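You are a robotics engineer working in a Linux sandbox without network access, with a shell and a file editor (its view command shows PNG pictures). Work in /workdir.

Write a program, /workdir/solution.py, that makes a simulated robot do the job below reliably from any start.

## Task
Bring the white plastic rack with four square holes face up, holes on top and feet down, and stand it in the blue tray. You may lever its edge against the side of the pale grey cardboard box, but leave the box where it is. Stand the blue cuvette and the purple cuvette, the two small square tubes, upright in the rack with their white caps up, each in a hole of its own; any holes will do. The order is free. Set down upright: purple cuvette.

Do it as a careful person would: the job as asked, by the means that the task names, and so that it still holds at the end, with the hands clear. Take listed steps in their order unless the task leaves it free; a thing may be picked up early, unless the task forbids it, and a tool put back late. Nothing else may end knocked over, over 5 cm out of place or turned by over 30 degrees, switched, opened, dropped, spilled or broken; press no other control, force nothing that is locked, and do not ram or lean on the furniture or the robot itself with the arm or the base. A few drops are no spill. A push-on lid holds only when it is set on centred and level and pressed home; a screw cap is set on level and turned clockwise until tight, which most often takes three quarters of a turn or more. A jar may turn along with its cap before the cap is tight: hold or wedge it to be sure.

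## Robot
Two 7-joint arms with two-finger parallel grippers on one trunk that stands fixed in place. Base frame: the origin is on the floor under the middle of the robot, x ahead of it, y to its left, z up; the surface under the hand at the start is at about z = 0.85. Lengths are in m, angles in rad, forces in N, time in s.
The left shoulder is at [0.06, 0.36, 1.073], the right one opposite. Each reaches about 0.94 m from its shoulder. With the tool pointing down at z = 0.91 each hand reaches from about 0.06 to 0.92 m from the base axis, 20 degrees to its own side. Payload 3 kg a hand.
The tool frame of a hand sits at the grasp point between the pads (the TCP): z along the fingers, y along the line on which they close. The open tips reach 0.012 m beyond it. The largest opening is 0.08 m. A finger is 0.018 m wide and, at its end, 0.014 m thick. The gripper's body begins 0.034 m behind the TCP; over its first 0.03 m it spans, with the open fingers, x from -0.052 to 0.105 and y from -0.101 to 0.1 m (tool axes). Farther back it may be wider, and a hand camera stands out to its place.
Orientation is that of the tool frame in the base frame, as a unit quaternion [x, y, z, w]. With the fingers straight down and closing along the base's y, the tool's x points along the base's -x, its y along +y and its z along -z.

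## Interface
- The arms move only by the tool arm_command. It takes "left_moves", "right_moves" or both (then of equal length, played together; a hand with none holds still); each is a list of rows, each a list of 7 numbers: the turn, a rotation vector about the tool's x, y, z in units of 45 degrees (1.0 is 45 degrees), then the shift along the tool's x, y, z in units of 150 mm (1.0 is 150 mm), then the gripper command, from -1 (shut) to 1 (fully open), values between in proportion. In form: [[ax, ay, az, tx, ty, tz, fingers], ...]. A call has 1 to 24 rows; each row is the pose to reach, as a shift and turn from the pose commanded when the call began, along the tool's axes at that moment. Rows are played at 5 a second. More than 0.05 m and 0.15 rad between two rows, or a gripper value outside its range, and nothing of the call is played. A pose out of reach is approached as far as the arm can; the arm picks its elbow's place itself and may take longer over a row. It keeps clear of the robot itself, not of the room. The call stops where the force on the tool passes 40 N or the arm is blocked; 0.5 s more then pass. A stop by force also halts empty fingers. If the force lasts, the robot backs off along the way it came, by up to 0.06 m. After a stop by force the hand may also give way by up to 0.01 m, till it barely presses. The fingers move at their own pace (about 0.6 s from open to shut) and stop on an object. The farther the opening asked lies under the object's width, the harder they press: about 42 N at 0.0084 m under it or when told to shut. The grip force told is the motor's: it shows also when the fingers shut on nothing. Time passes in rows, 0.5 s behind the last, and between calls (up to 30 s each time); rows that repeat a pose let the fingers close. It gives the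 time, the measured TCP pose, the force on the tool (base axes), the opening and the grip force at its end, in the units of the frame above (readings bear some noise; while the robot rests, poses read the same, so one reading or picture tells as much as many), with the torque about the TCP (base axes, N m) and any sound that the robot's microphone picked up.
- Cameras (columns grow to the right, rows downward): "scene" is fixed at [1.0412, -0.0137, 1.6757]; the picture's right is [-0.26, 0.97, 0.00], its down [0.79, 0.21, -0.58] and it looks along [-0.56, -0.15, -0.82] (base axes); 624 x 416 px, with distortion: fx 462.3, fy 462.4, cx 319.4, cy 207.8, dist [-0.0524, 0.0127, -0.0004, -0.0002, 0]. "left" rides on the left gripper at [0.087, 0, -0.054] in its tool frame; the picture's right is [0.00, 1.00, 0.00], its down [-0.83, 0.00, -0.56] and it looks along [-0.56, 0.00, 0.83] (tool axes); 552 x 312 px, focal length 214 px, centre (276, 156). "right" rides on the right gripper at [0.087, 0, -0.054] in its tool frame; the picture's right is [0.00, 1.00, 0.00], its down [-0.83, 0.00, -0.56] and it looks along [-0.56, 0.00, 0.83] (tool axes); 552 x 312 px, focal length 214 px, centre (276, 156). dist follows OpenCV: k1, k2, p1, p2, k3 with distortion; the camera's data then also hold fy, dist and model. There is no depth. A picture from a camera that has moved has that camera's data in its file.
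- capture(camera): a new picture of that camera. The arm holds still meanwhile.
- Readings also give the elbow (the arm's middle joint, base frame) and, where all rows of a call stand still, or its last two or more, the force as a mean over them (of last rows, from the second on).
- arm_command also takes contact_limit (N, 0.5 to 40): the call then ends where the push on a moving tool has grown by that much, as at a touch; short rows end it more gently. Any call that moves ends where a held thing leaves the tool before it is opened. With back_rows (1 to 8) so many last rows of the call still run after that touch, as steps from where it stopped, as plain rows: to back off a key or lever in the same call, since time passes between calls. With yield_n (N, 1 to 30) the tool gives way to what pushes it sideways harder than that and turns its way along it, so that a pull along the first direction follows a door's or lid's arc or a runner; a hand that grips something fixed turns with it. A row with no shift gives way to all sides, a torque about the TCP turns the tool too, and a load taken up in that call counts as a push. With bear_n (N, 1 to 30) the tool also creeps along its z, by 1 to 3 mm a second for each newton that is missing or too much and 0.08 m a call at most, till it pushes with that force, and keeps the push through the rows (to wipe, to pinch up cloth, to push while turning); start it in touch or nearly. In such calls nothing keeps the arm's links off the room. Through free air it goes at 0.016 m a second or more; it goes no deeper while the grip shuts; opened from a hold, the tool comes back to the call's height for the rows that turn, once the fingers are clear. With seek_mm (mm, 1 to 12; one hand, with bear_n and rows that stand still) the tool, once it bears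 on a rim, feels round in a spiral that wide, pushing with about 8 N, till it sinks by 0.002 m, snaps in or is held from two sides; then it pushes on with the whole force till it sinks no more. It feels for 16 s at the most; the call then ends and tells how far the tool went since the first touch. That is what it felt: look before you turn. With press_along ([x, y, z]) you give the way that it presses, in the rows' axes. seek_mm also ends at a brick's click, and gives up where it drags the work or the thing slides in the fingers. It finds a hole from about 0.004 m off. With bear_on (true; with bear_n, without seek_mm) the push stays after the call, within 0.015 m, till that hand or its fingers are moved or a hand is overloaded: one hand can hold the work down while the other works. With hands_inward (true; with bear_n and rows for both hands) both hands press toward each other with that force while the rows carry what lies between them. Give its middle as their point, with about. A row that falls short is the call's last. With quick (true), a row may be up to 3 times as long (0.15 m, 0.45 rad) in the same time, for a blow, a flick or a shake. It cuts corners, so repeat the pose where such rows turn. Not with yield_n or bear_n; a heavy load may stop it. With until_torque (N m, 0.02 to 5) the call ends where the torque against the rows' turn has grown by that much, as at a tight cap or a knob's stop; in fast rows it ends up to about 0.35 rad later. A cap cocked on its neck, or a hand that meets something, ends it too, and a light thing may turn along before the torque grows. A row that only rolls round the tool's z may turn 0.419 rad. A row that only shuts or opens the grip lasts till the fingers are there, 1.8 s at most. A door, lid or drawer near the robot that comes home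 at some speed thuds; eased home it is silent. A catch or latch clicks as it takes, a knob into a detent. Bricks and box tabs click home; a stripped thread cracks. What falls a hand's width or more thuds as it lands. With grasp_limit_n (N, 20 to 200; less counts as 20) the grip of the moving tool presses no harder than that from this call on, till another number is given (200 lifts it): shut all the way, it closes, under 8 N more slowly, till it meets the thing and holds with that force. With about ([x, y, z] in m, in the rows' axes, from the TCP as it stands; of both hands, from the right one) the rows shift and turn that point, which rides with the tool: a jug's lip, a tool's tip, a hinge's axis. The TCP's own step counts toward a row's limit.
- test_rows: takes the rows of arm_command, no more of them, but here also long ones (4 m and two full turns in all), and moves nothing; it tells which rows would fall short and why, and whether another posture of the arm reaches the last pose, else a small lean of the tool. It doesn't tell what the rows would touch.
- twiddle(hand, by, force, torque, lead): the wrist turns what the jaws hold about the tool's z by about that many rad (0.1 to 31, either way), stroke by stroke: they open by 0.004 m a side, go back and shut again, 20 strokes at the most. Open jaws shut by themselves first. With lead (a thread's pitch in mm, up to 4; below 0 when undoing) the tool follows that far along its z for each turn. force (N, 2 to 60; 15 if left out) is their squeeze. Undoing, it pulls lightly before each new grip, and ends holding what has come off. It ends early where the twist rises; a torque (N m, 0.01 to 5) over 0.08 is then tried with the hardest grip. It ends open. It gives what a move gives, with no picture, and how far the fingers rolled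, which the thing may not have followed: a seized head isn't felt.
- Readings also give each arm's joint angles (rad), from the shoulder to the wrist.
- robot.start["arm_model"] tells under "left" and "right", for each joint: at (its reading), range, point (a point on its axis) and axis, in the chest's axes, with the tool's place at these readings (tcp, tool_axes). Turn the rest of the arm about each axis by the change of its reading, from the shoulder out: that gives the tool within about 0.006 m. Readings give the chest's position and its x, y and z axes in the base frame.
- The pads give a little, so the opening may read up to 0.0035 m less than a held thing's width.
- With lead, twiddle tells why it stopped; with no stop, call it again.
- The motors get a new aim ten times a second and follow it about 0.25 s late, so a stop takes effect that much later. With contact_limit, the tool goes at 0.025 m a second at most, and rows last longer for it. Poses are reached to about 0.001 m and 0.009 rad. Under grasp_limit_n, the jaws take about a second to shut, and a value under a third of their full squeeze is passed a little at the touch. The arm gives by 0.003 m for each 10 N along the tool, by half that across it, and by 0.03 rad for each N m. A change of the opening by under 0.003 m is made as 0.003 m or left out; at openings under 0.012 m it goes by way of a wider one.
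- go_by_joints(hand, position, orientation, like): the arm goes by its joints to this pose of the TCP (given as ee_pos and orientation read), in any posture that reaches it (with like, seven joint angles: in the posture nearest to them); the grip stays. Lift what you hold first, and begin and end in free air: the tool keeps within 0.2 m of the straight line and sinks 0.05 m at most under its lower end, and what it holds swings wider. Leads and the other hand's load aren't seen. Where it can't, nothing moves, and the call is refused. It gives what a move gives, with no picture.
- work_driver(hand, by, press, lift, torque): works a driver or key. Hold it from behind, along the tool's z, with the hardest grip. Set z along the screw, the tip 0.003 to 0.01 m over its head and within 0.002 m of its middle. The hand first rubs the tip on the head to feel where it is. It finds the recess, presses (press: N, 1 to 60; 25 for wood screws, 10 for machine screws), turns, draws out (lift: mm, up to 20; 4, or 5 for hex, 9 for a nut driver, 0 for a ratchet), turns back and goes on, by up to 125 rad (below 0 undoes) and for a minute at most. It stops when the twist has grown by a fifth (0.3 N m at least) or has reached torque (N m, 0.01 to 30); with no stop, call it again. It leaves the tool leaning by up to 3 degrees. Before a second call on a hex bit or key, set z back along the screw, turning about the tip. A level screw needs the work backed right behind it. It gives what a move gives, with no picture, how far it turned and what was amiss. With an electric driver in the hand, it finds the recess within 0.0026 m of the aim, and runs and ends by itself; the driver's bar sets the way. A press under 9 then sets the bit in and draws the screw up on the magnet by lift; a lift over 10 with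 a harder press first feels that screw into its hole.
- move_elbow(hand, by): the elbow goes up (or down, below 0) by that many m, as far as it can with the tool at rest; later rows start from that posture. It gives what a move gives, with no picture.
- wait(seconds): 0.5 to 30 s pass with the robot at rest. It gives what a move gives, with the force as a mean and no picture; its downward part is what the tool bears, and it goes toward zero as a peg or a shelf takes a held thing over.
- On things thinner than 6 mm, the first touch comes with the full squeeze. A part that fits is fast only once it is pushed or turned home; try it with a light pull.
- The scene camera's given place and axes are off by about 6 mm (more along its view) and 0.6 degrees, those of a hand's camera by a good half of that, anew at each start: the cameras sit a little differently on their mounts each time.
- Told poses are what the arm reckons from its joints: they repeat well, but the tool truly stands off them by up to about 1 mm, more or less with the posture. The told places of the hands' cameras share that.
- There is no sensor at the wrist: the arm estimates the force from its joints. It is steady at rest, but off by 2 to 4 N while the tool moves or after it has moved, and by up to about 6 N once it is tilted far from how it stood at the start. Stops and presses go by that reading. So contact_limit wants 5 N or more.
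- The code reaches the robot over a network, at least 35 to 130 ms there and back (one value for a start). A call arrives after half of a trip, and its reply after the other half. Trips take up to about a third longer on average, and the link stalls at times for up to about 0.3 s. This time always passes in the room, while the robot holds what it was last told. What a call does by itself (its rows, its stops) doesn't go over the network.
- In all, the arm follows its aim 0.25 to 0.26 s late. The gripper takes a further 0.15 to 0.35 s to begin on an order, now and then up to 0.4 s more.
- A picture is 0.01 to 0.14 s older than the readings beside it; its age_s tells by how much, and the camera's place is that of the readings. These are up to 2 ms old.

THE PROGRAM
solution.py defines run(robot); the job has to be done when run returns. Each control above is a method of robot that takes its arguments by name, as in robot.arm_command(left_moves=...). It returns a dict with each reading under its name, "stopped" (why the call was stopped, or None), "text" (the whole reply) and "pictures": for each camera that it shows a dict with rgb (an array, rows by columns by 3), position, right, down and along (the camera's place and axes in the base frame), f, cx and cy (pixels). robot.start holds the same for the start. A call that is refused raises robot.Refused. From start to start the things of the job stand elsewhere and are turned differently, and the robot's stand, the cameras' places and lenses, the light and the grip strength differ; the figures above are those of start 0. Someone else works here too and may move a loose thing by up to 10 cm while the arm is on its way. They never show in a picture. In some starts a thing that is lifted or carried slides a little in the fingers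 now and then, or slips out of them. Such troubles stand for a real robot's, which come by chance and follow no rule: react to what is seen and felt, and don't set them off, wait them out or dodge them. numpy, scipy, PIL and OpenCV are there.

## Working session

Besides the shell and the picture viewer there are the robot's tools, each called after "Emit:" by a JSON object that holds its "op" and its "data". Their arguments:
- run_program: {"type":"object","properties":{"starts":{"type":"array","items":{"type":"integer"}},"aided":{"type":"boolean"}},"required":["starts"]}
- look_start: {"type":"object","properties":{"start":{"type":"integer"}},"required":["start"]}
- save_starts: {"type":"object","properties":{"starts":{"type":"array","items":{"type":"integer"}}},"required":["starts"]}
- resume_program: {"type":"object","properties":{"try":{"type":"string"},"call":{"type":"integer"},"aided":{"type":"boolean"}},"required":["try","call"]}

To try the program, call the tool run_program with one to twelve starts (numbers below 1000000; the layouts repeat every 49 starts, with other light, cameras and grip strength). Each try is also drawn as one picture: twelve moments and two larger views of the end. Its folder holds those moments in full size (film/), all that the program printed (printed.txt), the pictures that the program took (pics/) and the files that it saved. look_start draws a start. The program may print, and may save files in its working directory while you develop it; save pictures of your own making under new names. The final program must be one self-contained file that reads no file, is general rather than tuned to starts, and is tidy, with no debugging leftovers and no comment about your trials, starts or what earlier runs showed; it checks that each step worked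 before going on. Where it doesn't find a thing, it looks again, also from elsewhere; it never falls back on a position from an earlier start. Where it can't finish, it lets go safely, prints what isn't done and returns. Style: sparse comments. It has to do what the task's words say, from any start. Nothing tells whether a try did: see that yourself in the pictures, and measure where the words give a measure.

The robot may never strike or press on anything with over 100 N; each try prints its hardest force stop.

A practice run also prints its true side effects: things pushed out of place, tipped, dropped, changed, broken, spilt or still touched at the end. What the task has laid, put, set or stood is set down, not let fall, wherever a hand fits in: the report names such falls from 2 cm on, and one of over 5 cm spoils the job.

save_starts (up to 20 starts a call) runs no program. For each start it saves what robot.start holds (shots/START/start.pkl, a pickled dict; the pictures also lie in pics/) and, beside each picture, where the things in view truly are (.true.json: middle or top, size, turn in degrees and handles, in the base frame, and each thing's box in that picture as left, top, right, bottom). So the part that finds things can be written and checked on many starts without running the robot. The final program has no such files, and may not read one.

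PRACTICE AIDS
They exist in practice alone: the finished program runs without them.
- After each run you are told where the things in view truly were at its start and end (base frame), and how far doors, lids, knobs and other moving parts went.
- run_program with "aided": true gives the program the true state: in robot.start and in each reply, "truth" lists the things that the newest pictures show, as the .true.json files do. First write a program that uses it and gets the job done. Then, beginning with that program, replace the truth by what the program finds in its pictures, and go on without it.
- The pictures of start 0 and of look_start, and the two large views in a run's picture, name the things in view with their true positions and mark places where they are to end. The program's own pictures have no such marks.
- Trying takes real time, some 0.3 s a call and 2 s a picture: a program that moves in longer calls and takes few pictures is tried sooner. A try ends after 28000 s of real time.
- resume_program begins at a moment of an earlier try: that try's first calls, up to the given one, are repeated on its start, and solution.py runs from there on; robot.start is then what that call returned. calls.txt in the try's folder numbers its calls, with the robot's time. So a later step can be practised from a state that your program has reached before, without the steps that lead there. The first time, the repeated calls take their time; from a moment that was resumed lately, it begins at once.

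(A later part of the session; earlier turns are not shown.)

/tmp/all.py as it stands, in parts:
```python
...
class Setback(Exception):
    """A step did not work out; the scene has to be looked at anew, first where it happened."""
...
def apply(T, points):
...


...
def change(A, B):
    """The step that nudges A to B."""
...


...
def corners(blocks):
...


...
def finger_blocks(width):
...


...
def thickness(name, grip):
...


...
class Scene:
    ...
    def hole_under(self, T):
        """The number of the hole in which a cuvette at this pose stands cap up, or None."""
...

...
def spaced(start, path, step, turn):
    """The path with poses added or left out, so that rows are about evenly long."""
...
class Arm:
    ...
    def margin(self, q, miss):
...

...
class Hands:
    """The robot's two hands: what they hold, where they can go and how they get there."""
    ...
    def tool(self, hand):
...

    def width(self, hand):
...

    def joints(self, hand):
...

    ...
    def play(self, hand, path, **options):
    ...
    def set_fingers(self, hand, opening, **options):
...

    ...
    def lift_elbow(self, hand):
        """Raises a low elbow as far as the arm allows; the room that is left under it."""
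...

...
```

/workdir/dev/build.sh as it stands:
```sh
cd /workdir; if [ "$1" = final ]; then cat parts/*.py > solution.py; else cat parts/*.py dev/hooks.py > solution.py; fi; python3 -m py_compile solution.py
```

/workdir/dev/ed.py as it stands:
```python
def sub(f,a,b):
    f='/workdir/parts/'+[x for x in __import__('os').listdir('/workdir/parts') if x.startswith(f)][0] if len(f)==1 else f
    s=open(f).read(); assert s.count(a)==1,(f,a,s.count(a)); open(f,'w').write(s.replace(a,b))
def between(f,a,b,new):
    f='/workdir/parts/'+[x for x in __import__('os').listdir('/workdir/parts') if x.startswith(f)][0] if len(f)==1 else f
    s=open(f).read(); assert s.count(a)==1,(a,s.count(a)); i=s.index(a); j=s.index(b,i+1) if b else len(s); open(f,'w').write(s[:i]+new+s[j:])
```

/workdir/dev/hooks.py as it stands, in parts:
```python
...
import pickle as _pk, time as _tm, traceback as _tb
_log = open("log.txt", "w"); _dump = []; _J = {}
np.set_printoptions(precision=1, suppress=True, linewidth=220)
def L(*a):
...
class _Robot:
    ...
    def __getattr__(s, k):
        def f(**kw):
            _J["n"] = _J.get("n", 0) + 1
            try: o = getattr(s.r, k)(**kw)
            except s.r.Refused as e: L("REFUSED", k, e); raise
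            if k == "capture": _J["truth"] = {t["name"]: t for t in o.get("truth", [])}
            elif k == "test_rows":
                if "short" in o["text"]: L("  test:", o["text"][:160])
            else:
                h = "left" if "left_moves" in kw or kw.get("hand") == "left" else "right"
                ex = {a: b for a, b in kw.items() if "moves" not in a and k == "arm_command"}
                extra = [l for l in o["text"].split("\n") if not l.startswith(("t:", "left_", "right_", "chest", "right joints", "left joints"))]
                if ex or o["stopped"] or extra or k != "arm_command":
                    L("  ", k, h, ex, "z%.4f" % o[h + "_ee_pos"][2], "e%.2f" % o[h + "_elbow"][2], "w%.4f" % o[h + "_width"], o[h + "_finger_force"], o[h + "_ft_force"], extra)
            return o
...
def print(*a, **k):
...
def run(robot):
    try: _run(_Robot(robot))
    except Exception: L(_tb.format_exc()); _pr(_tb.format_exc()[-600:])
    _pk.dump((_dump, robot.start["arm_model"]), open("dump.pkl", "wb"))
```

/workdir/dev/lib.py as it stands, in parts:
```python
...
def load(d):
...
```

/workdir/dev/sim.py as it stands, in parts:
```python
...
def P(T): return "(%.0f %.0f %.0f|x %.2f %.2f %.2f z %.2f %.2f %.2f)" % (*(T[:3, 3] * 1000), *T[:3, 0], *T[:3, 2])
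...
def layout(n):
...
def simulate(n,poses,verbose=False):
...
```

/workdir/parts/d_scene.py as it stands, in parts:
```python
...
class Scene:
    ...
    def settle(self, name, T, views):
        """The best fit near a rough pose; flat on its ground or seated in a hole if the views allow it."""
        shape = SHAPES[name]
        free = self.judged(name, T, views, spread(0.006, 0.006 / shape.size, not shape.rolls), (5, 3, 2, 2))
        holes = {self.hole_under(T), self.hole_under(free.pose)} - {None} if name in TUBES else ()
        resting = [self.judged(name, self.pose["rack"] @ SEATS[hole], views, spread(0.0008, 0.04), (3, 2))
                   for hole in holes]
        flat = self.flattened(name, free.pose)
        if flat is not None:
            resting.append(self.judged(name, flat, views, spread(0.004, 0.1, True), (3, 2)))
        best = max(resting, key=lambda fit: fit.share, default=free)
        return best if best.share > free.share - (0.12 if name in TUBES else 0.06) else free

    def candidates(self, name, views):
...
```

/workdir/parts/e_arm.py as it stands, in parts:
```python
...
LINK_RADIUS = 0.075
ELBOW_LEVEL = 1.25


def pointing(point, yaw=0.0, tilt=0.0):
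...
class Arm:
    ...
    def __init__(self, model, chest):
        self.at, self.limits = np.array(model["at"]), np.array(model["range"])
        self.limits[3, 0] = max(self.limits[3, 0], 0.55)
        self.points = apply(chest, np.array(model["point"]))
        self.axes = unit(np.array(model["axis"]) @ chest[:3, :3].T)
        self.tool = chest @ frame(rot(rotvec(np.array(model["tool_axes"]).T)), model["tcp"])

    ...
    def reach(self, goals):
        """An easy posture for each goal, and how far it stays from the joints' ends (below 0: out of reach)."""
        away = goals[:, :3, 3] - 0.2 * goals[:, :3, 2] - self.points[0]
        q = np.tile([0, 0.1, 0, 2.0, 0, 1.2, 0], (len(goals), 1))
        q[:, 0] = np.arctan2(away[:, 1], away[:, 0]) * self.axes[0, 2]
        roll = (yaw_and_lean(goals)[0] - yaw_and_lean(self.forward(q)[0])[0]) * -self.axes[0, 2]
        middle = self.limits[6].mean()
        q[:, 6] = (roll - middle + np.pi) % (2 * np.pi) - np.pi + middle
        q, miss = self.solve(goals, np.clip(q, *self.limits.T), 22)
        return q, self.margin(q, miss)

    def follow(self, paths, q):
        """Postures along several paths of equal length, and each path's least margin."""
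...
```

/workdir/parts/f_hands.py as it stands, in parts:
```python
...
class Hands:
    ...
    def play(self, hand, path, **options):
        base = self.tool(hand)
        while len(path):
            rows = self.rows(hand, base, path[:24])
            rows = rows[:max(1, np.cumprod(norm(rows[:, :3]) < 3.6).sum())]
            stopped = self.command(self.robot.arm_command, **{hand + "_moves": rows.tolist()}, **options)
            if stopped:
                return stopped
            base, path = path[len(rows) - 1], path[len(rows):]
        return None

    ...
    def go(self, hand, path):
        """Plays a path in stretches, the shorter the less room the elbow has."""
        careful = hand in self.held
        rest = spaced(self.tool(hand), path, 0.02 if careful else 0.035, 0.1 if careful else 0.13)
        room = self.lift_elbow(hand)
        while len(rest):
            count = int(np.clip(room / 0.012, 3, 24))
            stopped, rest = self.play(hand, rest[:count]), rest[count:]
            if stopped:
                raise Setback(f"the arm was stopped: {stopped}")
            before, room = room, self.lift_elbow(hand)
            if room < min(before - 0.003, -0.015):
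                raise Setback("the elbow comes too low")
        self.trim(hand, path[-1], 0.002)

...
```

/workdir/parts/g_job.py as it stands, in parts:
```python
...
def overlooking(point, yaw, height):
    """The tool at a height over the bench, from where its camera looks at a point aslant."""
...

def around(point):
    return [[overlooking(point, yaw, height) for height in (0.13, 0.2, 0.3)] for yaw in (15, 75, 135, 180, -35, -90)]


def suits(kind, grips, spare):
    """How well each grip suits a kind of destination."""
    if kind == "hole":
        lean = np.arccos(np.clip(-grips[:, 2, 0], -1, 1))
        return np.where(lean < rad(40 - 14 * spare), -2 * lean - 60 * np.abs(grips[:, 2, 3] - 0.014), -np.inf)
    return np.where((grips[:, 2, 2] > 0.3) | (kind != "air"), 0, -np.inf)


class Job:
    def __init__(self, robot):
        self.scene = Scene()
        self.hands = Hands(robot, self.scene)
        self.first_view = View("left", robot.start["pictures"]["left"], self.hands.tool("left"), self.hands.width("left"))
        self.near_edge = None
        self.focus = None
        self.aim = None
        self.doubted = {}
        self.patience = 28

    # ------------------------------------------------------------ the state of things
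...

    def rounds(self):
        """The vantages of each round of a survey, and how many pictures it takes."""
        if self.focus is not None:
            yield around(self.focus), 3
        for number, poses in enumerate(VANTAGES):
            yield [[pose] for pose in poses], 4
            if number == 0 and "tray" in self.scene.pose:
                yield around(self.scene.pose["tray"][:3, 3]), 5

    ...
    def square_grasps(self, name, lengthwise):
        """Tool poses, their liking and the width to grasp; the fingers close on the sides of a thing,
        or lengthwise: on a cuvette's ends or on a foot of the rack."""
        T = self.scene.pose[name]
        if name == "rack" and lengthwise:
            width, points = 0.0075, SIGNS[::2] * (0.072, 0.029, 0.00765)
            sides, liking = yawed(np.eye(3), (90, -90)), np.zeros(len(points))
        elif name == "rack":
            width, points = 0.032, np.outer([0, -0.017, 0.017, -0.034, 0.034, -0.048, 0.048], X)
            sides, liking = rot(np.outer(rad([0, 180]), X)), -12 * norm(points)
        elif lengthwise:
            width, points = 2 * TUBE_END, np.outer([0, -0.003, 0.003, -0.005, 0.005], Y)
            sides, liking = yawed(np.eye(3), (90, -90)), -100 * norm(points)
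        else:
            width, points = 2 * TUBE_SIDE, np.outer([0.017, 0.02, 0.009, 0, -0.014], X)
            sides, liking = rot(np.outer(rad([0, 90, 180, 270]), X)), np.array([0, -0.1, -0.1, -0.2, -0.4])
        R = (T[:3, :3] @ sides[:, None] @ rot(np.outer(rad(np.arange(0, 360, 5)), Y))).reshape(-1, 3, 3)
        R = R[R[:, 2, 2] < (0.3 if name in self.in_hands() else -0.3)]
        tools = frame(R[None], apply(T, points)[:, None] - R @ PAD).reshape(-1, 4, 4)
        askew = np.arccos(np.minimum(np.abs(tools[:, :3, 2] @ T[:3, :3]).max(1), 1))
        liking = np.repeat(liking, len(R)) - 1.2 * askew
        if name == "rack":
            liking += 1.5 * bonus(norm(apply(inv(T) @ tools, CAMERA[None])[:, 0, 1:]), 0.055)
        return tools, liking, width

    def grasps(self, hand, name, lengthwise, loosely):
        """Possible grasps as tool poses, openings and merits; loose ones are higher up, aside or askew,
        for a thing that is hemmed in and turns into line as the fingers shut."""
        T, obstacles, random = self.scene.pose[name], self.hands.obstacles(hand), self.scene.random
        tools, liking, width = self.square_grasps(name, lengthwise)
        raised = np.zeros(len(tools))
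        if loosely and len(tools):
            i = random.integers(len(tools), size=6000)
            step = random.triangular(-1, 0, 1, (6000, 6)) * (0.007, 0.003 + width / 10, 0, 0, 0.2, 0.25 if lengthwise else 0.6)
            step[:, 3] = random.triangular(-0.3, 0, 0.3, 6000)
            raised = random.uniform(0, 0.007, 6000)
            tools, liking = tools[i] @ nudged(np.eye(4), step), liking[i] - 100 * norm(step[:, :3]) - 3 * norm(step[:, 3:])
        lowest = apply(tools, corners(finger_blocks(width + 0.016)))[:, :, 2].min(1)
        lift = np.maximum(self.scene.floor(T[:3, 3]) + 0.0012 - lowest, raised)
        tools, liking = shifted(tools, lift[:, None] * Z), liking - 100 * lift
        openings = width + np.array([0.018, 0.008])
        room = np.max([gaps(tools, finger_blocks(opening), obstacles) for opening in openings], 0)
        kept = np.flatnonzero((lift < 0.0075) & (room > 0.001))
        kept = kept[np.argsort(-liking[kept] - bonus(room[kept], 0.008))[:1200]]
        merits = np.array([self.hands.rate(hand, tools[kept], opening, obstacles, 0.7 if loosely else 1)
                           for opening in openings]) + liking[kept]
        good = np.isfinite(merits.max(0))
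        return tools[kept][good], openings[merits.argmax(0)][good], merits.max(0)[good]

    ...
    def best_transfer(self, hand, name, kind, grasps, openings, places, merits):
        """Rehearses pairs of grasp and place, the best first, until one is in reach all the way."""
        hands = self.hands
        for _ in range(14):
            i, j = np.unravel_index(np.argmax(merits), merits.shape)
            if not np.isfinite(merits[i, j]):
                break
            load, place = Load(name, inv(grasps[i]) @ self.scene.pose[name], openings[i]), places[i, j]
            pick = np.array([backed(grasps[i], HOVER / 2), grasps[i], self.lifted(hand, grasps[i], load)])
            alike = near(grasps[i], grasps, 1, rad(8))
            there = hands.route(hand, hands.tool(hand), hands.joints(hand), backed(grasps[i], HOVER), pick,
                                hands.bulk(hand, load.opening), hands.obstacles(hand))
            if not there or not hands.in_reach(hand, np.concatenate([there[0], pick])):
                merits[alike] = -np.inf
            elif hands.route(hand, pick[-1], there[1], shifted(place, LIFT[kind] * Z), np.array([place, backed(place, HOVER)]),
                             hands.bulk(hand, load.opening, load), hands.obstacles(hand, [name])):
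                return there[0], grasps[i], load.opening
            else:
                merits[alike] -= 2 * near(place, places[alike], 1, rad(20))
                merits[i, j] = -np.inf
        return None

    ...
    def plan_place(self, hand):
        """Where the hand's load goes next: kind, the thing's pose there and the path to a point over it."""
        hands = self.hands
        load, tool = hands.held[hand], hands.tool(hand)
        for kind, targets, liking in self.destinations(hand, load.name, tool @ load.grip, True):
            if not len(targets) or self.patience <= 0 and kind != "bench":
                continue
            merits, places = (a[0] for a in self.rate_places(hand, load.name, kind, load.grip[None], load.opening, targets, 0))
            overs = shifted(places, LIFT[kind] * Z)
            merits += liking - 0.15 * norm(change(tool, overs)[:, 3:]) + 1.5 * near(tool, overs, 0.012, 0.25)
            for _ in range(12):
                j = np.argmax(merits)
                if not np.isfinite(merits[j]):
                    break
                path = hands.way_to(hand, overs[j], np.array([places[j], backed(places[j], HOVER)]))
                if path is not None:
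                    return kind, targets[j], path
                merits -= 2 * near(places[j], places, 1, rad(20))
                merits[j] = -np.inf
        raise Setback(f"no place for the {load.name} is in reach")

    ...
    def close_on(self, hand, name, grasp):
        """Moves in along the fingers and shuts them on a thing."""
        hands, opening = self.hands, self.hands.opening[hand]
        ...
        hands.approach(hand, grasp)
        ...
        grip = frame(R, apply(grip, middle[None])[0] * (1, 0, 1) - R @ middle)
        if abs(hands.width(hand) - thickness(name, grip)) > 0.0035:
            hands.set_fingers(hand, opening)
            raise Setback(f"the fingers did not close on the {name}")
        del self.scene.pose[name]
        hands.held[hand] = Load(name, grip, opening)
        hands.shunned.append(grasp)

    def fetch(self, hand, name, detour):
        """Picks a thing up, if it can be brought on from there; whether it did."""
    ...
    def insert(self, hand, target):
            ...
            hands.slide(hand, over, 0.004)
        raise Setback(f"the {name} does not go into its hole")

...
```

View /tmp/a.png

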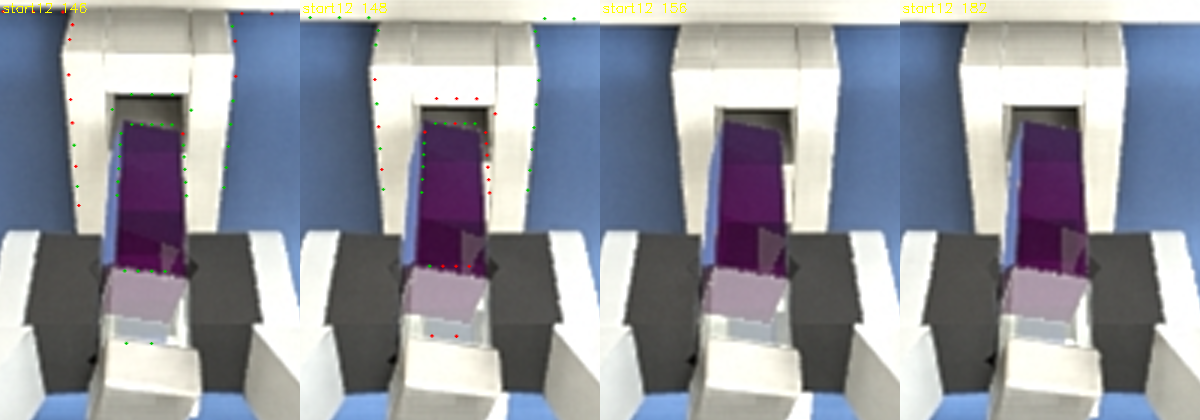

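```bash
cd /workdir && python3 - <<'E'
exec(open('dev/ed.py').read())
sub('d','''        return best if best.share > free.share - (0.12 if name in TUBES else 0.06) else free
''','''        best = best if best.share > free.share - (0.12 if name in TUBES else 0.06) else free
        if name in TUBES and self.hole_under(best.pose) is not None:
            # From above, an empty hole has the outline of a cap; only the colour tells them apart.
            tint = self.tint(name, best.pose, views)
            return best._replace(share=0) if tint < 0.25 else best._replace(count=0) if tint < 0.52 else best
        return best
''')
sub('g','''            width, points = 2 * TUBE_SIDE, np.outer([0.017, 0.02, 0.009, 0, -0.014], X)
            sides, liking = rot(np.outer(rad([0, 90, 180, 270]), X)), np.array([0, -0.1, -0.1, -0.2, -0.4])
''','''            width, points = 2 * TUBE_SIDE, np.outer([0.017, 0.02, 0.004, -0.004, -0.012], X)
            sides, liking = rot(np.outer(rad([0, 90, 180, 270]), X)), np.array([0, -0.1, -0.1, -0.2, -0.4])
''')
sub('g','''        kept = np.flatnonzero((lift < 0.0075) & (room > 0.001))
''','''        kept = np.flatnonzero((lift < 0.0075) & (room > 0.001) & ~(snags(inv(T) @ tools) & (name in TUBES)))
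''')
sub('g','''def suits(kind''','''def snags(tools):
    """Whether a cuvette's cap would lie along an edge or a groove of the pads, where it can jam."""
    reach = apply(tools, corners(finger_blocks(0)[:1]))[..., 0].max(-1)
    return (reach > CAP_BLOCK[0] - CAP_BLOCK[3] - 0.002) & (np.abs(tools[:, 0, ::2][:, :2]).max(1) > np.cos(rad(12)))


def suits(kind''')
sub('g','np.abs(grips[:, 2, 3] - 0.014)','np.abs(grips[:, 2, 3] - 0.009)')
sub('g','''        if abs(hands.width(hand) - thickness(name, grip)) > 0.0035:
            hands.set_fingers(hand, opening)
            raise Setback(f"the fingers did not close on the {name}")
''','''        if not -0.0035 < hands.width(hand) - thickness(name, grip) < 0.0008:
            hands.set_fingers(hand, opening)
            raise Setback(f"the fingers did not close squarely on the {name}")
''')
sub('g','''        hands.shunned.append(grasp)
''','''        hands.shunned.append(grasp)
        self.to_bench = False
''')
sub('g','''        self.doubted = {}
''','''        self.doubted = {}
        self.to_bench = False
''')
sub('g','if not len(targets) or self.patience <= 0 and kind != "bench":','if not len(targets) or self.to_bench and kind != "bench":')
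sub('g','''        raise Setback(f"the {name} does not go into its hole")''','''        self.to_bench = True
        raise Setback(f"the {name} does not go into its hole")''')
sub('g','''        hands = self.hands
        for planned in (True, True, False, False):''','''        hands, self.to_bench = self.hands, True
        for planned in (True, True, False, False):''')
sub('g','''def around(point):
    return [[overlooking(point, yaw, height) for height in (0.13, 0.2, 0.3)] for yaw in (15, 75, 135, 180, -35, -90)]


''','')
sub('g','''    def rounds(self):''','''    def around(self, point):
        yaws = np.array([15, 75, 135, 180, -35, -90]) + self.scene.random.uniform(-15, 15)
        return [[overlooking(point, yaw, height) for height in (0.13, 0.2, 0.3)] for yaw in yaws]

    def rounds(self):''')
sub('g','yield around(self.focus), 3','yield self.around(self.focus), 3')
sub('g','yield around(self.scene','yield self.around(self.scene')
between('f','        careful = hand in self.held\n','            if stopped:\n                raise Setback(f"the arm was stopped','''        step, turn = (0.02, 0.1) if hand in self.held else (0.035, 0.13)
        rest, room = path, self.lift_elbow(hand)
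        while len(rest):
            rest, count = spaced(self.tool(hand), rest, step, turn), int(np.clip(room / 0.012, 3, 24))
            stopped, rest = self.play(hand, rest[:count]), rest[count:]
''')
sub('dev/hooks.py','''            try: o = getattr(s.r, k)(**kw)
            except s.r.Refused as e: L("REFUSED", k, e); raise
''','''            try: o = getattr(s.r, k)(**kw)
            except s.r.Refused as e: L("REFUSED", k, e); raise
            if k not in ("capture", "test_rows"): _moves.append((_J["n"], k, kw, {a: b for a, b in o.items() if a.startswith(("left_", "right_", "stopped"))}, "short" in o["text"]))
''')
sub('dev/hooks.py','_dump = []; _J','_dump = []; _moves = []; _J')
sub('dev/hooks.py','''open("dump.pkl", "wb"))''','''open("dump.pkl", "wb")); _pk.dump(_moves, open("moves.pkl", "wb"))''')
E
sed -i 's/np.abs(tools\[:, 0, ::2\]\[:, :2\]).max(1)/np.abs(tools[:, 0, [0, 2]]).max(1)/' parts/g_job.py; grep -n "def snags" -A4 parts/g_job.py; cat dev/sim.py | head -70
```

```text
27:def snags(tools):
28-    """Whether a cuvette's cap would lie along an edge or a groove of the pads, where it can jam."""
29-    reach = apply(tools, corners(finger_blocks(0)[:1]))[..., 0].max(-1)
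30-    return (reach > CAP_BLOCK[0] - CAP_BLOCK[3] - 0.002) & (np.abs(tools[:, 0, [0, 2]]).max(1) > np.cos(rad(12)))
31-
# kinematics-only stand-in for the robot, to exercise the planner
exec(open('/workdir/dev/lib.py').read())
import json,time
np.set_printoptions(precision=2,suppress=True,linewidth=200)
def P(T): return "(%.0f %.0f %.0f|x %.2f %.2f %.2f z %.2f %.2f %.2f)" % (*(T[:3, 3] * 1000), *T[:3, 0], *T[:3, 2])
class Fake:
    class Refused(Exception): pass
    def __init__(s,n):
        s.start=pickle.load(open(f'/workdir/shots/{n}/start.pkl','rb')); s.now={k:v for k,v in s.start.items() if k!='pictures'}
        for h in PARKED: s.now[h+'_finger_force']=20
    def setq(s,h,q):
        T=s.job.hands.arms[h].forward(q[None])[0][0]; s.now=dict(s.now); s.now[h+'_joint angles']=q; s.now[h+'_ee_pos']=T[:3,3]; s.now[h+'_elbow']=s.job.hands.arms[h].forward(q[None])[1][0,3]; s.low=min(getattr(s,'low',2),s.now['right_elbow'][2]); s.now[h+'_orientation']=Rotation.from_matrix(T[:3,:3]).as_quat(); s.now['stopped']=None; return s.now
    def run(s,k):
        h='left' if 'left_moves' in k else 'right'; r=np.array(k[h+'_moves']); p=s.job.hands.tool(h)@frame(rot(r[:,:3]*rad(45)),r[:,3:6]*0.15)
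        q,m=s.job.hands.arms[h].follow(np.repeat(p,2,0)[None],s.job.hands.joints(h)); return h,r,p,q[0,-1],m[0,1::2]
    def test_rows(s,**k): return dict(text='fall short' if (s.run(k)[4]<0).any() else 'ok')
    def arm_command(s,**k):
        h,r,p,q,m=s.run(k); s.setq(h,q); w=(r[-1,6]+1)*0.04
        s.now[h+'_width']=w if w>0.001 else s.want[h]; return s.now
    def move_elbow(s,**k): return s.now
    def go_by_joints(s,hand,like,**k): return s.setq(hand,np.array(like))
class Sim(Job):
    def picture(s,h): pass
    def look(s,h,w=None): pass
    def survey(s):
        s.hands.park('left') if 'left' not in s.hands.held else None
        if s.focus is not None: s.log.append('v%d'%len(s.views_from(next(iter(s.hands.held),'right'),around(s.focus),3)))
        else: s.hands.travel('right',pointing((0.53,-0.24,0.94),20))
        return set(SHAPES)
    def close_on(s,h,n,g):
        gr=inv(g)@s.scene.pose[n]; s.hands.robot.want[h]=2*gripped(n,gr)[3+np.argmax(np.abs(gr[1,:3]))]; s.log.append(f"{h[0]}:{n}{'L' if abs(gr[1,0])>0.9 else ''}"); Job.close_on(s,h,n,g)
        if s.verbose: print('grasp',h,n,P(g),'grip',P(gr))
    def plan_place(s,h):
        o=Job.plan_place(s,h); s.log.append('>'+o[0]+('F' if o[0]=='bench' and o[1][2,2 if s.hands.held[h].name=='rack' else 0]<0.9 else ''))
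        if s.verbose: print('place',o[0],P(o[1]),'tool',P(o[2][-1]),'top',o[2][:,2,3].max())
        return o
def layout(n):
    tr={}
    for f in glob.glob(f'/workdir/shots/{n}/pics/*.true.json'):
        j=json.load(open(f)); 
        for t in (j if isinstance(j,list) else j.get('things',j.get('truth'))): tr[t['name']]=t
    o={k:true_pose(k,tr[NAMES[k]]) for k in ('rack','purple','blue')}
    t=tr['coupon tray']; o['tray']=frame(rot(Z*rad(t['yaw'])),np.array(t['top'])+0.004*Z)
    o['box']=frame(rot(-Z*np.pi/2),(o['blue'][0,3]+0.29,o['blue'][1,3]-0.076,0.91))
    return o
def simulate(n,poses,verbose=False):
    r=Fake(n); j=r.job=Sim(r); r.want={}; j.log=[]; j.verbose=verbose; j.hands.now=r.now; j.scene.pose.update(poses)
    j.near_edge=float(np.clip(poses['box'][0,3]-0.26,0.44,0.6)); j.hands.instrument=frame(p=poses['box'][:3,3]*(1,1,0)+(-0.25,0.315,TABLE))
    global print
    old=print
    def pr(*a):
        if a[0]=='Setback:':
            j.log.append('!'+a[1][:25])
            if sum(x[0]=='!' for x in j.log)>2: raise StopIteration
        else: old(*a)
    print=pr
    try: ok=j.work()
    except StopIteration: ok=False
    print=old
    return ok,j
if __name__=='__main__':
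    for n in map(int,sys.argv[1:]):
        t=time.time(); ok,j=simulate(n,layout(n),len(sys.argv)==2); print(n,ok,' '.join(j.log),'%.0fs'%(time.time()-t),'elbow %.2f'%j.hands.robot.low,flush=True)
```

```bash
cd /workdir && sed -i "s/,around(s.focus)/,s.around(s.focus)/" dev/sim.py && export OMP_NUM_THREADS=1 && (python3 dev/sim.py $(seq 0 24) > /tmp/s1.txt 2>&1 & python3 dev/sim.py $(seq 25 48) > /tmp/s2.txt 2>&1; wait); cat /tmp/s1.txt /tmp/s2.txt | awk '{k=$0; sub(/^[0-9]+ /,"",k); sub(/ [0-9]+s elbow.*/,"",k); gsub(/purple|blue/,"t",k); c[k]=c[k]" "$1} END{for(k in c) print k, "::", c[k]}'; cat dev/drops.py
```

```text
Still running in the background as job /tmp/bash_jobs.1000/ea2bbdfa1f87 (pid 6305).
```

```bash
cd /workdir; cat /tmp/s1.txt /tmp/s2.txt | cut -c1-150; ps aux | grep sim.py | head -3
```

```text
0 True r:rack >tray r:blue >bench r:blue >hole v3 r:purple >bench r:purple >hole v3 5s elbow 1.22
1 True r:rack >tray r:blue >bench r:blue >hole v3 r:purple >bench r:purple >hole v3 5s elbow 1.18
2 True r:rack >tray r:blue >bench r:blue >hole v3 r:purple >bench r:purple >hole v3 5s elbow 1.23
3 True r:rack >tray r:blue >bench r:blue >hole v3 r:purple >bench r:purple >hole v3 5s elbow 1.22
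4 True r:rack >tray r:blue >bench r:blue >hole v3 r:purple >bench r:purple >hole v3 5s elbow 1.21
5 True r:rack >tray r:blue >bench r:blue >hole v3 r:purple >bench r:purple >hole v3 9s elbow 1.19
6 True r:rack >tray r:blue >bench r:blue >hole v3 r:purple >bench r:purple >hole v3 5s elbow 1.17
7 True r:rack >air l:rack >tray r:purple >bench r:purple >hole v3 r:blue >bench r:blue >hole v3 6s elbow 1.22
8 True r:rack >tray r:blue >bench r:blue >hole v3 r:purple >bench r:purple >hole v3 5s elbow 1.22
9 True r:rack >tray r:blue >bench r:blue >hole v3 r:purple >bench r:purple >hole v3 5s elbow 1.30
10 True r:rack >tray r:blue >bench r:blue >hole v3 r:purple >bench r:purple >hole v3 5s elbow 1.22
11 True r:rack >air l:rack >tray r:blue >bench r:blue >hole v3 r:purple >bench r:purple >hole v3 6s elbow 1.22
12 True r:rack >tray r:blue >bench r:blue >hole v3 r:purple >bench r:purple >hole v3 5s elbow 1.23
13 True r:purple >bench r:rack >tray r:purple >hole v3 r:blue >bench r:blue >hole v3 6s elbow 1.23
14 True r:rack >tray r:blue >bench r:blue >hole v3 r:purple >bench r:purple >hole v3 5s elbow 1.21
15 True r:rack >tray r:blue >bench r:blue >hole v3 r:purple >bench r:purple >hole v3 4s elbow 1.24
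16 True r:rack >tray r:blue >bench r:blue >hole v3 r:purple >bench r:purple >hole v2 6s elbow 1.14
17 True r:rack >tray r:blue >bench r:blue >hole v3 r:purple >bench r:purple >hole v3 5s elbow 1.23
18 True r:rack >tray r:blue >bench r:blue >hole v3 r:purple >bench r:purple >hole v3 5s elbow 1.23
19 True r:rack >tray r:blue >bench r:blue >hole v3 r:purple >bench r:purple >hole v3 4s elbow 1.20
20 True r:rack >tray r:blue >bench r:blue >hole v3 r:purple >bench r:purple >hole v3 4s elbow 1.19
21 True r:rack >tray r:purple >bench r:purple >hole v3 r:blue >bench r:blue >hole v3 5s elbow 1.21
22 True r:rack >tray r:blue >bench r:blue >hole v3 r:purple >bench r:purple >hole v3 5s elbow 1.26
23 True r:rack >tray r:blue >bench r:blue >hole v3 r:purple >benchF r:purple >bench r:purple >hole v3 6s elbow 1.25
24 True r:rack >tray r:blue >bench r:blue >hole v3 r:purple >bench r:purple >hole v3 4s elbow 1.23
25 True r:rack >tray r:blue >bench r:blue >hole v3 r:purple >bench r:purple >hole v3 5s elbow 1.22
26 True r:rack >air l:rack >tray r:blue >bench r:blue >hole v3 r:purple >bench r:purple >hole v3 7s elbow 1.22
27 True r:rack >tray r:blue >bench r:blue >hole v3 r:purple >bench r:purple >hole v3 5s elbow 1.23
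28 True r:rack >tray r:blue >bench r:blue >hole v3 r:purple >bench r:purple >hole v3 5s elbow 1.22
29 True r:rack >tray r:blue >bench r:blue >hole v3 r:purple >bench r:purple >hole v3 5s elbow 1.23
30 True r:rack >tray r:blue >bench r:blue >hole v3 r:purple >bench r:purple >hole v3 5s elbow 1.23
31 True r:rack >tray r:blue >bench r:blue >hole v3 r:purple >bench r:purple >hole v3 6s elbow 1.18
32 True r:rack >tray r:blue >bench r:blue >hole v3 r:purple >bench r:purple >bench r:purple >hole v2 7s elbow 1.15
33 True r:rack >tray r:blue >bench r:blue >hole v3 r:purple >bench r:purple >hole v3 5s elbow 1.22
34 True r:rack >tray r:blue >bench r:blue >hole v3 r:purple >bench r:purple >hole v3 5s elbow 1.23
35 True r:rack >tray r:blue >bench r:blue >hole v3 r:purple >bench r:purple >hole v3 5s elbow 1.22
36 True r:rack >tray r:blue >bench r:blue >hole v3 r:purple >bench r:purple >hole v3 5s elbow 1.23
37 True r:rack >tray r:blue >bench r:blue >hole v3 r:purple >bench r:purple >hole v3 5s elbow 1.22
38 True r:rackL >air l:rack >tray r:purple >bench r:purple >hole v3 r:blue >bench r:blue >hole v3 7s elbow 1.21
39 True r:rack >tray r:blue >bench r:blue >hole v3 r:purple >bench r:purple >hole v3 5s elbow 1.24
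40 True r:rack >tray r:blue >bench r:blue >hole v3 r:purple >bench r:purple >hole v3 5s elbow 1.22
41 True r:rack >air l:rack >tray r:blue >bench r:blue >hole v3 r:purple >bench r:purple >hole v3 5s elbow 1.22
42 True r:rack >tray r:blue >bench r:blue >hole v3 r:purple >bench r:purple >hole v3 5s elbow 1.23
43 True r:rack >tray r:blue >bench r:blue >hole v3 r:purple >bench r:purple >hole v3 5s elbow 1.22
44 True r:rack >tray r:blue >bench r:blue >hole v3 r:purple >bench r:purple >hole v3 5s elbow 1.20
agent     6635  0.0  0.0   4320  2680 ?        S    05:19   0:00 grep sim.py
```

```bash
cd /workdir && kill -- -$(cat /tmp/bash_jobs.1000/ea2bbdfa1f87/pid); python3 - <<'E'
exec(open('dev/ed.py').read())
between('f','        rest, room = path, self.lift_elbow(hand)\n','            if stopped:\n                raise Setback(f"the arm was stopped','''        rest, room = spaced(self.tool(hand), path, step, turn), self.lift_elbow(hand)
        while len(rest):
            count = int(np.clip(room / 0.012, 3, 23))
            stopped, rest = self.play(hand, spaced(self.tool(hand), rest[:count], step, turn)), rest[count:]
''')
E
export OMP_NUM_THREADS=1; timeout 200 python3 dev/sim.py 45 | cut -c1-200; timeout 200 python3 dev/sim.py 32 | cut -c1-200;  timeout 100 python3 dev/sim.py 46 47 48; cat dev/drops.py
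```

```text
grasp right rack (694 -200 926|x -0.64 0.00 -0.77 z 0.77 0.00 -0.64) grip (0 0 5|x 0.97 0.00 0.26 z 0.26 0.00 -0.97)
place tray (767 8 864|x 1.00 0.07 0.00 z 0.00 0.00 1.00) tool (766 8 904|x 0.96 0.07 0.26 z 0.26 0.02 -0.97) top 1.0812266802204065
grasp right blue (510 -102 866|x 0.00 0.91 -0.42 z 0.00 -0.42 -0.91) grip (-16 0 18|x 0.91 0.00 -0.42 z -0.42 0.00 -0.91)
place bench (540 -100 876|x 0.00 0.00 1.00 z -0.00 -1.00 0.00) tool (540 -109 933|x 0.00 0.42 0.91 z 0.00 0.91 -0.42) top 0.9631188287952833
grasp right blue (540 -100 885|x -1.00 0.00 -0.00 z 0.00 -0.00 -1.00) grip (0 0 9|x -0.00 0.00 -1.00 z -0.00 -1.00 0.00)
place hole (716 4 883|x 0.00 0.00 1.00 z -1.00 -0.07 0.00) tool (716 4 952|x -0.07 1.00 0.00 z 0.00 0.00 -1.00) top 0.9520000000000071
grasp right purple (530 -222 866|x 0.00 0.91 -0.42 z 0.00 -0.42 -0.91) grip (-16 -0 18|x 0.91 0.00 -0.42 z -0.42 0.00 -0.91)
place bench (540 -220 876|x 0.00 0.00 1.00 z -0.50 -0.87 0.00) tool (535 -228 933|x 0.21 0.37 0.91 z 0.45 0.78 -0.42) top 0.9631130913087032
grasp right purple (540 -220 885|x -0.50 -0.87 0.00 z 0.00 0.00 -1.00) grip (0 0 9|x -0.00 -0.00 -1.00 z 1.00 0.00 -0.00)
place hole (750 7 883|x 0.00 0.00 1.00 z -1.00 -0.07 0.00) tool (750 7 952|x -1.00 -0.07 -0.00 z 0.00 0.00 -1.00) top 0.9820000000001765
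place bench (570 -70 876|x 0.00 0.00 1.00 z -0.50 -0.87 0.00) tool (570 -70 920|x -0.50 -0.87 -0.00 z 0.00 0.00 -1.00) top 0.9800073711313069
grasp right purple (571 -69 898|x -0.48 -0.84 0.26 z -0.13 -0.22 -0.97) grip (-4 0 21|x 0.26 0.00 -0.97 z 0.97 0.00 0.26)
place hole (784 9 883|x 0.00 0.00 1.00 z -0.07 1.00 -0.00) tool (784 8 965|x -0.07 0.96 0.26 z -0.02 0.26 -0.97) top 0.9948296291314449
45 True r:rack >tray r:blue >bench r:blue >hole v3 r:purple >bench r:purple >hole !the hand falls short of i v2 >bench r:purple >hole v3 10s elbow 1.12
grasp right rack (694 -200 926|x 0.64 -0.00 0.77 z 0.77 -0.00 -0.64) grip (0 0 5|x -0.97 0.00 0.26 z -0.26 -0.00 -0.97)
place tray (800 13 864|x 1.00 -0.07 0.00 z 0.00 0.00 1.00) tool (799 13 904|x -0.96 0.07 -0.26 z 0.26 -0.02 -0.97) top 1.0312139379008245
grasp right blue (510 -102 866|x 0.00 0.91 -0.42 z 0.00 -0.42 -0.91) grip (-16 0 18|x 0.91 0.00 -0.42 z -0.42 0.00 -0.91)
place bench (540 -100 876|x 0.00 0.00 1.00 z -0.00 -1.00 0.00) tool (540 -109 933|x 0.00 0.42 0.91 z 0.00 0.91 -0.42) top 0.9630917564782556
grasp right blue (540 -100 885|x -1.00 0.00 -0.00 z 0.00 -0.00 -1.00) grip (0 0 9|x -0.00 0.00 -1.00 z -0.00 -1.00 0.00)
place hole (749 17 883|x 0.00 -0.00 1.00 z -0.07 -1.00 0.00) tool (749 17 952|x -1.00 0.07 -0.00 z 0.00 -0.00 -1.00) top 0.9820000000000009
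grasp right purple (530 -222 866|x 0.00 0.91 -0.42 z 0.00 -0.42 -0.91) grip (-16 -0 18|x 0.91 0.00 -0.42 z -0.42 0.00 -0.91)
place bench (540 -220 876|x 0.00 0.00 1.00 z -0.50 -0.87 0.00) tool (535 -228 933|x 0.21 0.37 0.91 z 0.45 0.78 -0.42) top 0.9631130913087038
grasp right purple (541 -219 898|x -0.48 -0.84 0.26 z -0.13 -0.22 -0.97) grip (-4 0 21|x 0.26 0.00 -0.97 z 0.97 0.00 0.26)
place bench (540 -220 876|x 0.00 0.00 1.00 z -0.50 -0.87 0.00) tool (541 -219 933|x -0.48 -0.84 0.26 z -0.13 -0.22 -0.97) top 0.9628296291314534
grasp right purple (539 -219 898|x -0.84 0.48 -0.26 z 0.22 -0.13 -0.97) grip (4 0 21|x -0.26 -0.00 -0.97 z -0.00 -1.00 0.00)
place hole (783 14 883|x 0.00 -0.00 1.00 z -0.07 -1.00 0.00) tool (782 14 965|x -0.96 0.07 -0.26 z 0.26 -0.02 -0.97) top 0.9948296291571181
32 True r:rack >tray r:blue >bench r:blue >hole v3 r:purple >bench r:purple >bench r:purple >hole v2 6s elbow 1.15
46 True r:rack >tray r:blue >bench r:blue >hole v3 r:purple >bench r:purple >hole v3 4s elbow 1.20
47 True r:rack >tray r:blue >bench r:blue >hole v3 r:purple >bench r:purple >hole v3 4s elbow 1.23
48 True r:rack >tray r:blue >bench r:blue >hole v3 r:purple >bench r:purple >hole v3 4s elbow 1.22
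import sys
src=open('/workdir/dev/sim.py').read().split("if __name__")[0]
exec(src)
def rest(xy,yaw,things):
    # lowest resting pose over pitch
    pitch=rad(np.arange(-60,61,1.5)); R=rot(yaw*Z)@rot(np.outer(pitch,Y))
    lo,hi=np.full(len(R),0.85),np.full(len(R),0.95)
    for _ in range(12):
        m=(lo+hi)/2; T=frame(R,np.column_stack([np.tile(xy,(len(R),1)),m]))
        free=gaps(T,SHAPES['blue'].solids,things)>-0.0001
        lo,hi=np.where(free,lo,m),np.where(free,m,hi)
    i=np.argmin(hi+1e-4*np.abs(pitch)); return frame(R[i],(*xy,hi[i]))
def case(seed):
    g=np.random.default_rng(seed); n=int(g.integers(49)); o=layout(n)
    r=Fake(n); j=r.job=Sim(r); j.scene.pose.update(o); j.scene.pose.pop('rack')
    t,l=j.in_tray(); o['rack']=t[np.argmax(l)]
    if g.random()<0.6: o['blue']=o['rack']@SEATS[g.integers(4)]
    mode=g.choice(['tray','tray','tray','bench'])
    things=[BENCH]+[(T,SHAPES[k].solids) for k,T in o.items() if k!='purple']
    while True:
        xy=apply(o['tray'],(g.uniform(-1,1,3)*(0.125,0.085,0))[None])[0,:2] if mode=='tray' else np.array([o['box'][0,3]-0.36+g.uniform(0,0.3),g.uniform(-0.45,0.0)])
        T=rest(xy,g.uniform(0,6.28),things)
        if T[2,3]<0.875 or T[2,3]<0.883 and abs(T[2,0])<0.05 and g.random()<0.3: break
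    o['purple']=T; return n,o,mode
if __name__=='__main__':
  for seed in map(int,sys.argv[1:]):
    n,o,mode=case(seed); t=time.time(); T=inv(o['tray'])@o['purple']; w=o['purple'].copy(); Tr=inv(o['rack'])@w
    ok,j=simulate(n,o,len(sys.argv)==2)
    print(seed,'L%d'%n,'OK ' if ok else 'BAD',mode,'xy',(w[:2,3]*1000).round(),'tray',(T[:2,3]*1000).round(),'rack',(Tr[:2,3]*1000).round(),'ax',Tr[:3,0].round(1),'z%.0f'%(w[2,3]*1000-850),' '.join(j.log).replace('r:',''),'%.0fs'%(time.time()-t),flush=True)
```

```bash
cd /workdir && python3 - <<'E'
exec(open('dev/ed.py').read())
sub('e','''        return q, self.margin(q, miss)

    def follow''','''        return q, np.minimum(self.margin(q, miss), q[:, 3] - NEARLY_STRAIGHT)

    def follow''')
sub('e','ELBOW_LEVEL = 1.25\n','ELBOW_LEVEL = 1.25\nSTRAIGHT, NEARLY_STRAIGHT = 0.55, 0.72\n')
sub('e','max(self.limits[3, 0], 0.55)','max(self.limits[3, 0], STRAIGHT)')
E
export OMP_NUM_THREADS=1; (timeout 500 python3 dev/sim.py 6 16 25 31 32 45 23 13 7 11 26 38 41 > /tmp/s1.txt; timeout 400 python3 dev/drops.py $(seq 0 24) > /tmp/d1.txt) & timeout 550 python3 dev/drops.py $(seq 25 59) > /tmp/d2.txt; wait; cat /tmp/s1.txt | cut -c1-150; cat /tmp/d1.txt /tmp/d2.txt | grep -c OK;  grep -h BAD /tmp/d1.txt /tmp/d2.txt | cut -c1-200
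```

```text
6 True r:rack >tray r:blue >bench r:blue >hole v3 r:purple >bench r:purple >hole v3 4s elbow 1.17
16 True r:rack >tray r:blue >bench r:blue >hole v3 r:purple >bench r:purple >hole v2 5s elbow 1.16
25 True r:rack >tray r:blue >bench r:blue >hole v3 r:purple >bench r:purple >hole v3 4s elbow 1.22
31 True r:rack >tray r:blue >bench r:blue >hole v3 r:purple >bench r:purple >hole v3 5s elbow 1.18
32 True r:rack >tray r:blue >bench r:blue >hole v3 r:purple >bench r:purple >hole !the hand falls short of i v2 >bench r:purple >hole v2 9s elbow 1.13
45 True r:rack >tray r:blue >bench r:blue >hole v3 r:purple >bench r:purple >hole !the hand falls short of i v2 >bench r:purple >hole v3 9s elbow 1.12
23 True r:rack >tray r:blue >bench r:blue >hole v3 r:purple >benchF r:purple >bench r:purple >hole v3 5s elbow 1.25
13 True r:purple >bench r:rack >tray r:purple >hole v3 r:blue >bench r:blue >hole v3 5s elbow 1.23
7 True r:rack >air l:rack >tray r:purple >bench r:purple >hole v3 r:blue >bench r:blue >hole v3 5s elbow 1.22
11 True r:rack >air l:rack >tray r:blue >bench r:blue >hole v3 r:purple >bench r:purple >hole v3 5s elbow 1.22
26 True r:rack >air l:rack >tray r:blue >bench r:blue >hole v3 r:purple >bench r:purple >hole v3 6s elbow 1.22
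38 True r:rackL >air l:rack >tray r:purple >bench r:purple >hole v3 r:blue >bench r:blue >hole v3 6s elbow 1.21
41 True r:rack >air l:rack >tray r:blue >bench r:blue >hole v3 r:purple >bench r:purple >hole v3 5s elbow 1.22
57
11 L6 BAD tray xy [858.  30.] tray [-118.  -60.] rack [-133.  -60.] ax [-0.6 -0.5 -0.6] z20 !nothing can be grasped v2 !nothing can be grasped v2 !nothing can be grasped 6s
15 L45 BAD tray xy [815.  89.] tray [-39. -77.] rack [-54. -62.] ax [-0.5 -0.6 -0.6] z21 blue >bench blue >hole v3 !nothing can be grasped v2 !nothing can be grasped v1 !nothing can be grasped 7s
29 L45 BAD tray xy [836.  76.] tray [-59. -63.] rack [-74. -48.] ax [ 0.7 -0.7  0. ] z22 !nothing can be grasped v1 !nothing can be grasped v2 !nothing can be grasped 5s
```

```bash
cd /workdir && cat > /tmp/t.py <<'E'
exec(open('/workdir/dev/sim.py').read().split("if __name__")[0])
old_trim=Hands.trim
def trim(s,h,g,w=0.0007):
    try: old_trim(s,h,g,w)
    except Setback:
        q,m=s.arms[h].reach(g[None]); sys.stdout.write(f"{P(g)} q {s.joints(h)} miss {change(s.tool(h),g)*1000} easy {q} {m}\n"); raise
Hands.trim=trim
for n in (45,32): simulate(n,layout(n))
E
OMP_NUM_THREADS=1 python3 /tmp/t.py; OMP_NUM_THREADS=1 python3 - <<'E'
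import pickle, numpy as np
np.set_printoptions(precision=2,suppress=True,linewidth=200)
d,am=pickle.load(open('runs/016_start45/dump.pkl','rb'))
for x in d:
    if x['n'] in(168,170,174,199,498,522,526,564): print(x['n'],x['q']['right'],x['tool'][:3,3]*1000,x['tool'][:3,0],x['tool'][:3,2])
E
```

```text
(750 7 952|x -1.00 -0.07 -0.00 z 0.00 0.00 -1.00) q [ 2.86 -1.4  -1.62  1.02 -1.4   1.61  0.83] miss [-36.03 114.58   0.3   -4.68   7.27 155.08] easy [[ 0.49  0.93  0.    0.95 -0.    1.26  0.42]] [0.23]
(767 15 965|x -0.96 0.07 -0.26 z 0.26 -0.02 -0.97) q [ 2.86 -1.4  -1.61  1.16 -1.62  1.47  1.06] miss [-28.58  76.46   0.14  -3.34   3.96 100.76] easy [[ 0.54  0.81 -0.04  1.19 -0.14  0.93  0.66]] [0.47]
168 [ 0.62  0.94 -0.24  0.94  0.2   1.27  0.35] [752.6   6.  955.7] [-1.   -0.06 -0.01] [ 0.01 -0.   -1.  ]
170 [ 0.62  0.97 -0.24  0.99  0.2   1.2   0.35] [750.5   6.9 917.4] [-1.   -0.06 -0.01] [ 0.01 -0.   -1.  ]
174 [ 0.53  1.2  -0.19  0.54  0.23  1.54  0.36] [747.4   7.4 918.6] [-0.99 -0.07  0.13] [-0.13  0.   -0.99]
199 [ 0.46  1.16 -0.05  0.52  0.16  1.41  1.94] [783.7  10.4 964.6] [-0.06  0.99  0.12] [ 0.    0.12 -0.99]
498 [ 0.53  0.89 -0.07  1.01  0.07  1.21  0.43] [749.9   7.  956.9] [-1.   -0.03 -0.03] [ 0.03  0.02 -1.  ]
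522 [ 0.39  1.    0.21  0.82 -0.19  1.36 -2.62] [754.2   6.5 957.2] [ 1.    0.03 -0.02] [-0.02 -0.02 -1.  ]
526 [ 0.38  1.01  0.21  0.89 -0.2   1.27 -2.61] [754.2   7.  919.5] [ 1.    0.03 -0.01] [-0.01 -0.02 -1.  ]
564 [ 0.38  1.02  0.22  0.88 -0.21  1.27 -2.6 ] [755.2   8.8 919.1] [ 1.    0.02 -0.  ] [-0.   -0.02 -1.  ]
```

```bash
cd /workdir && sh dev/build.sh
```

```text
(no output)
```

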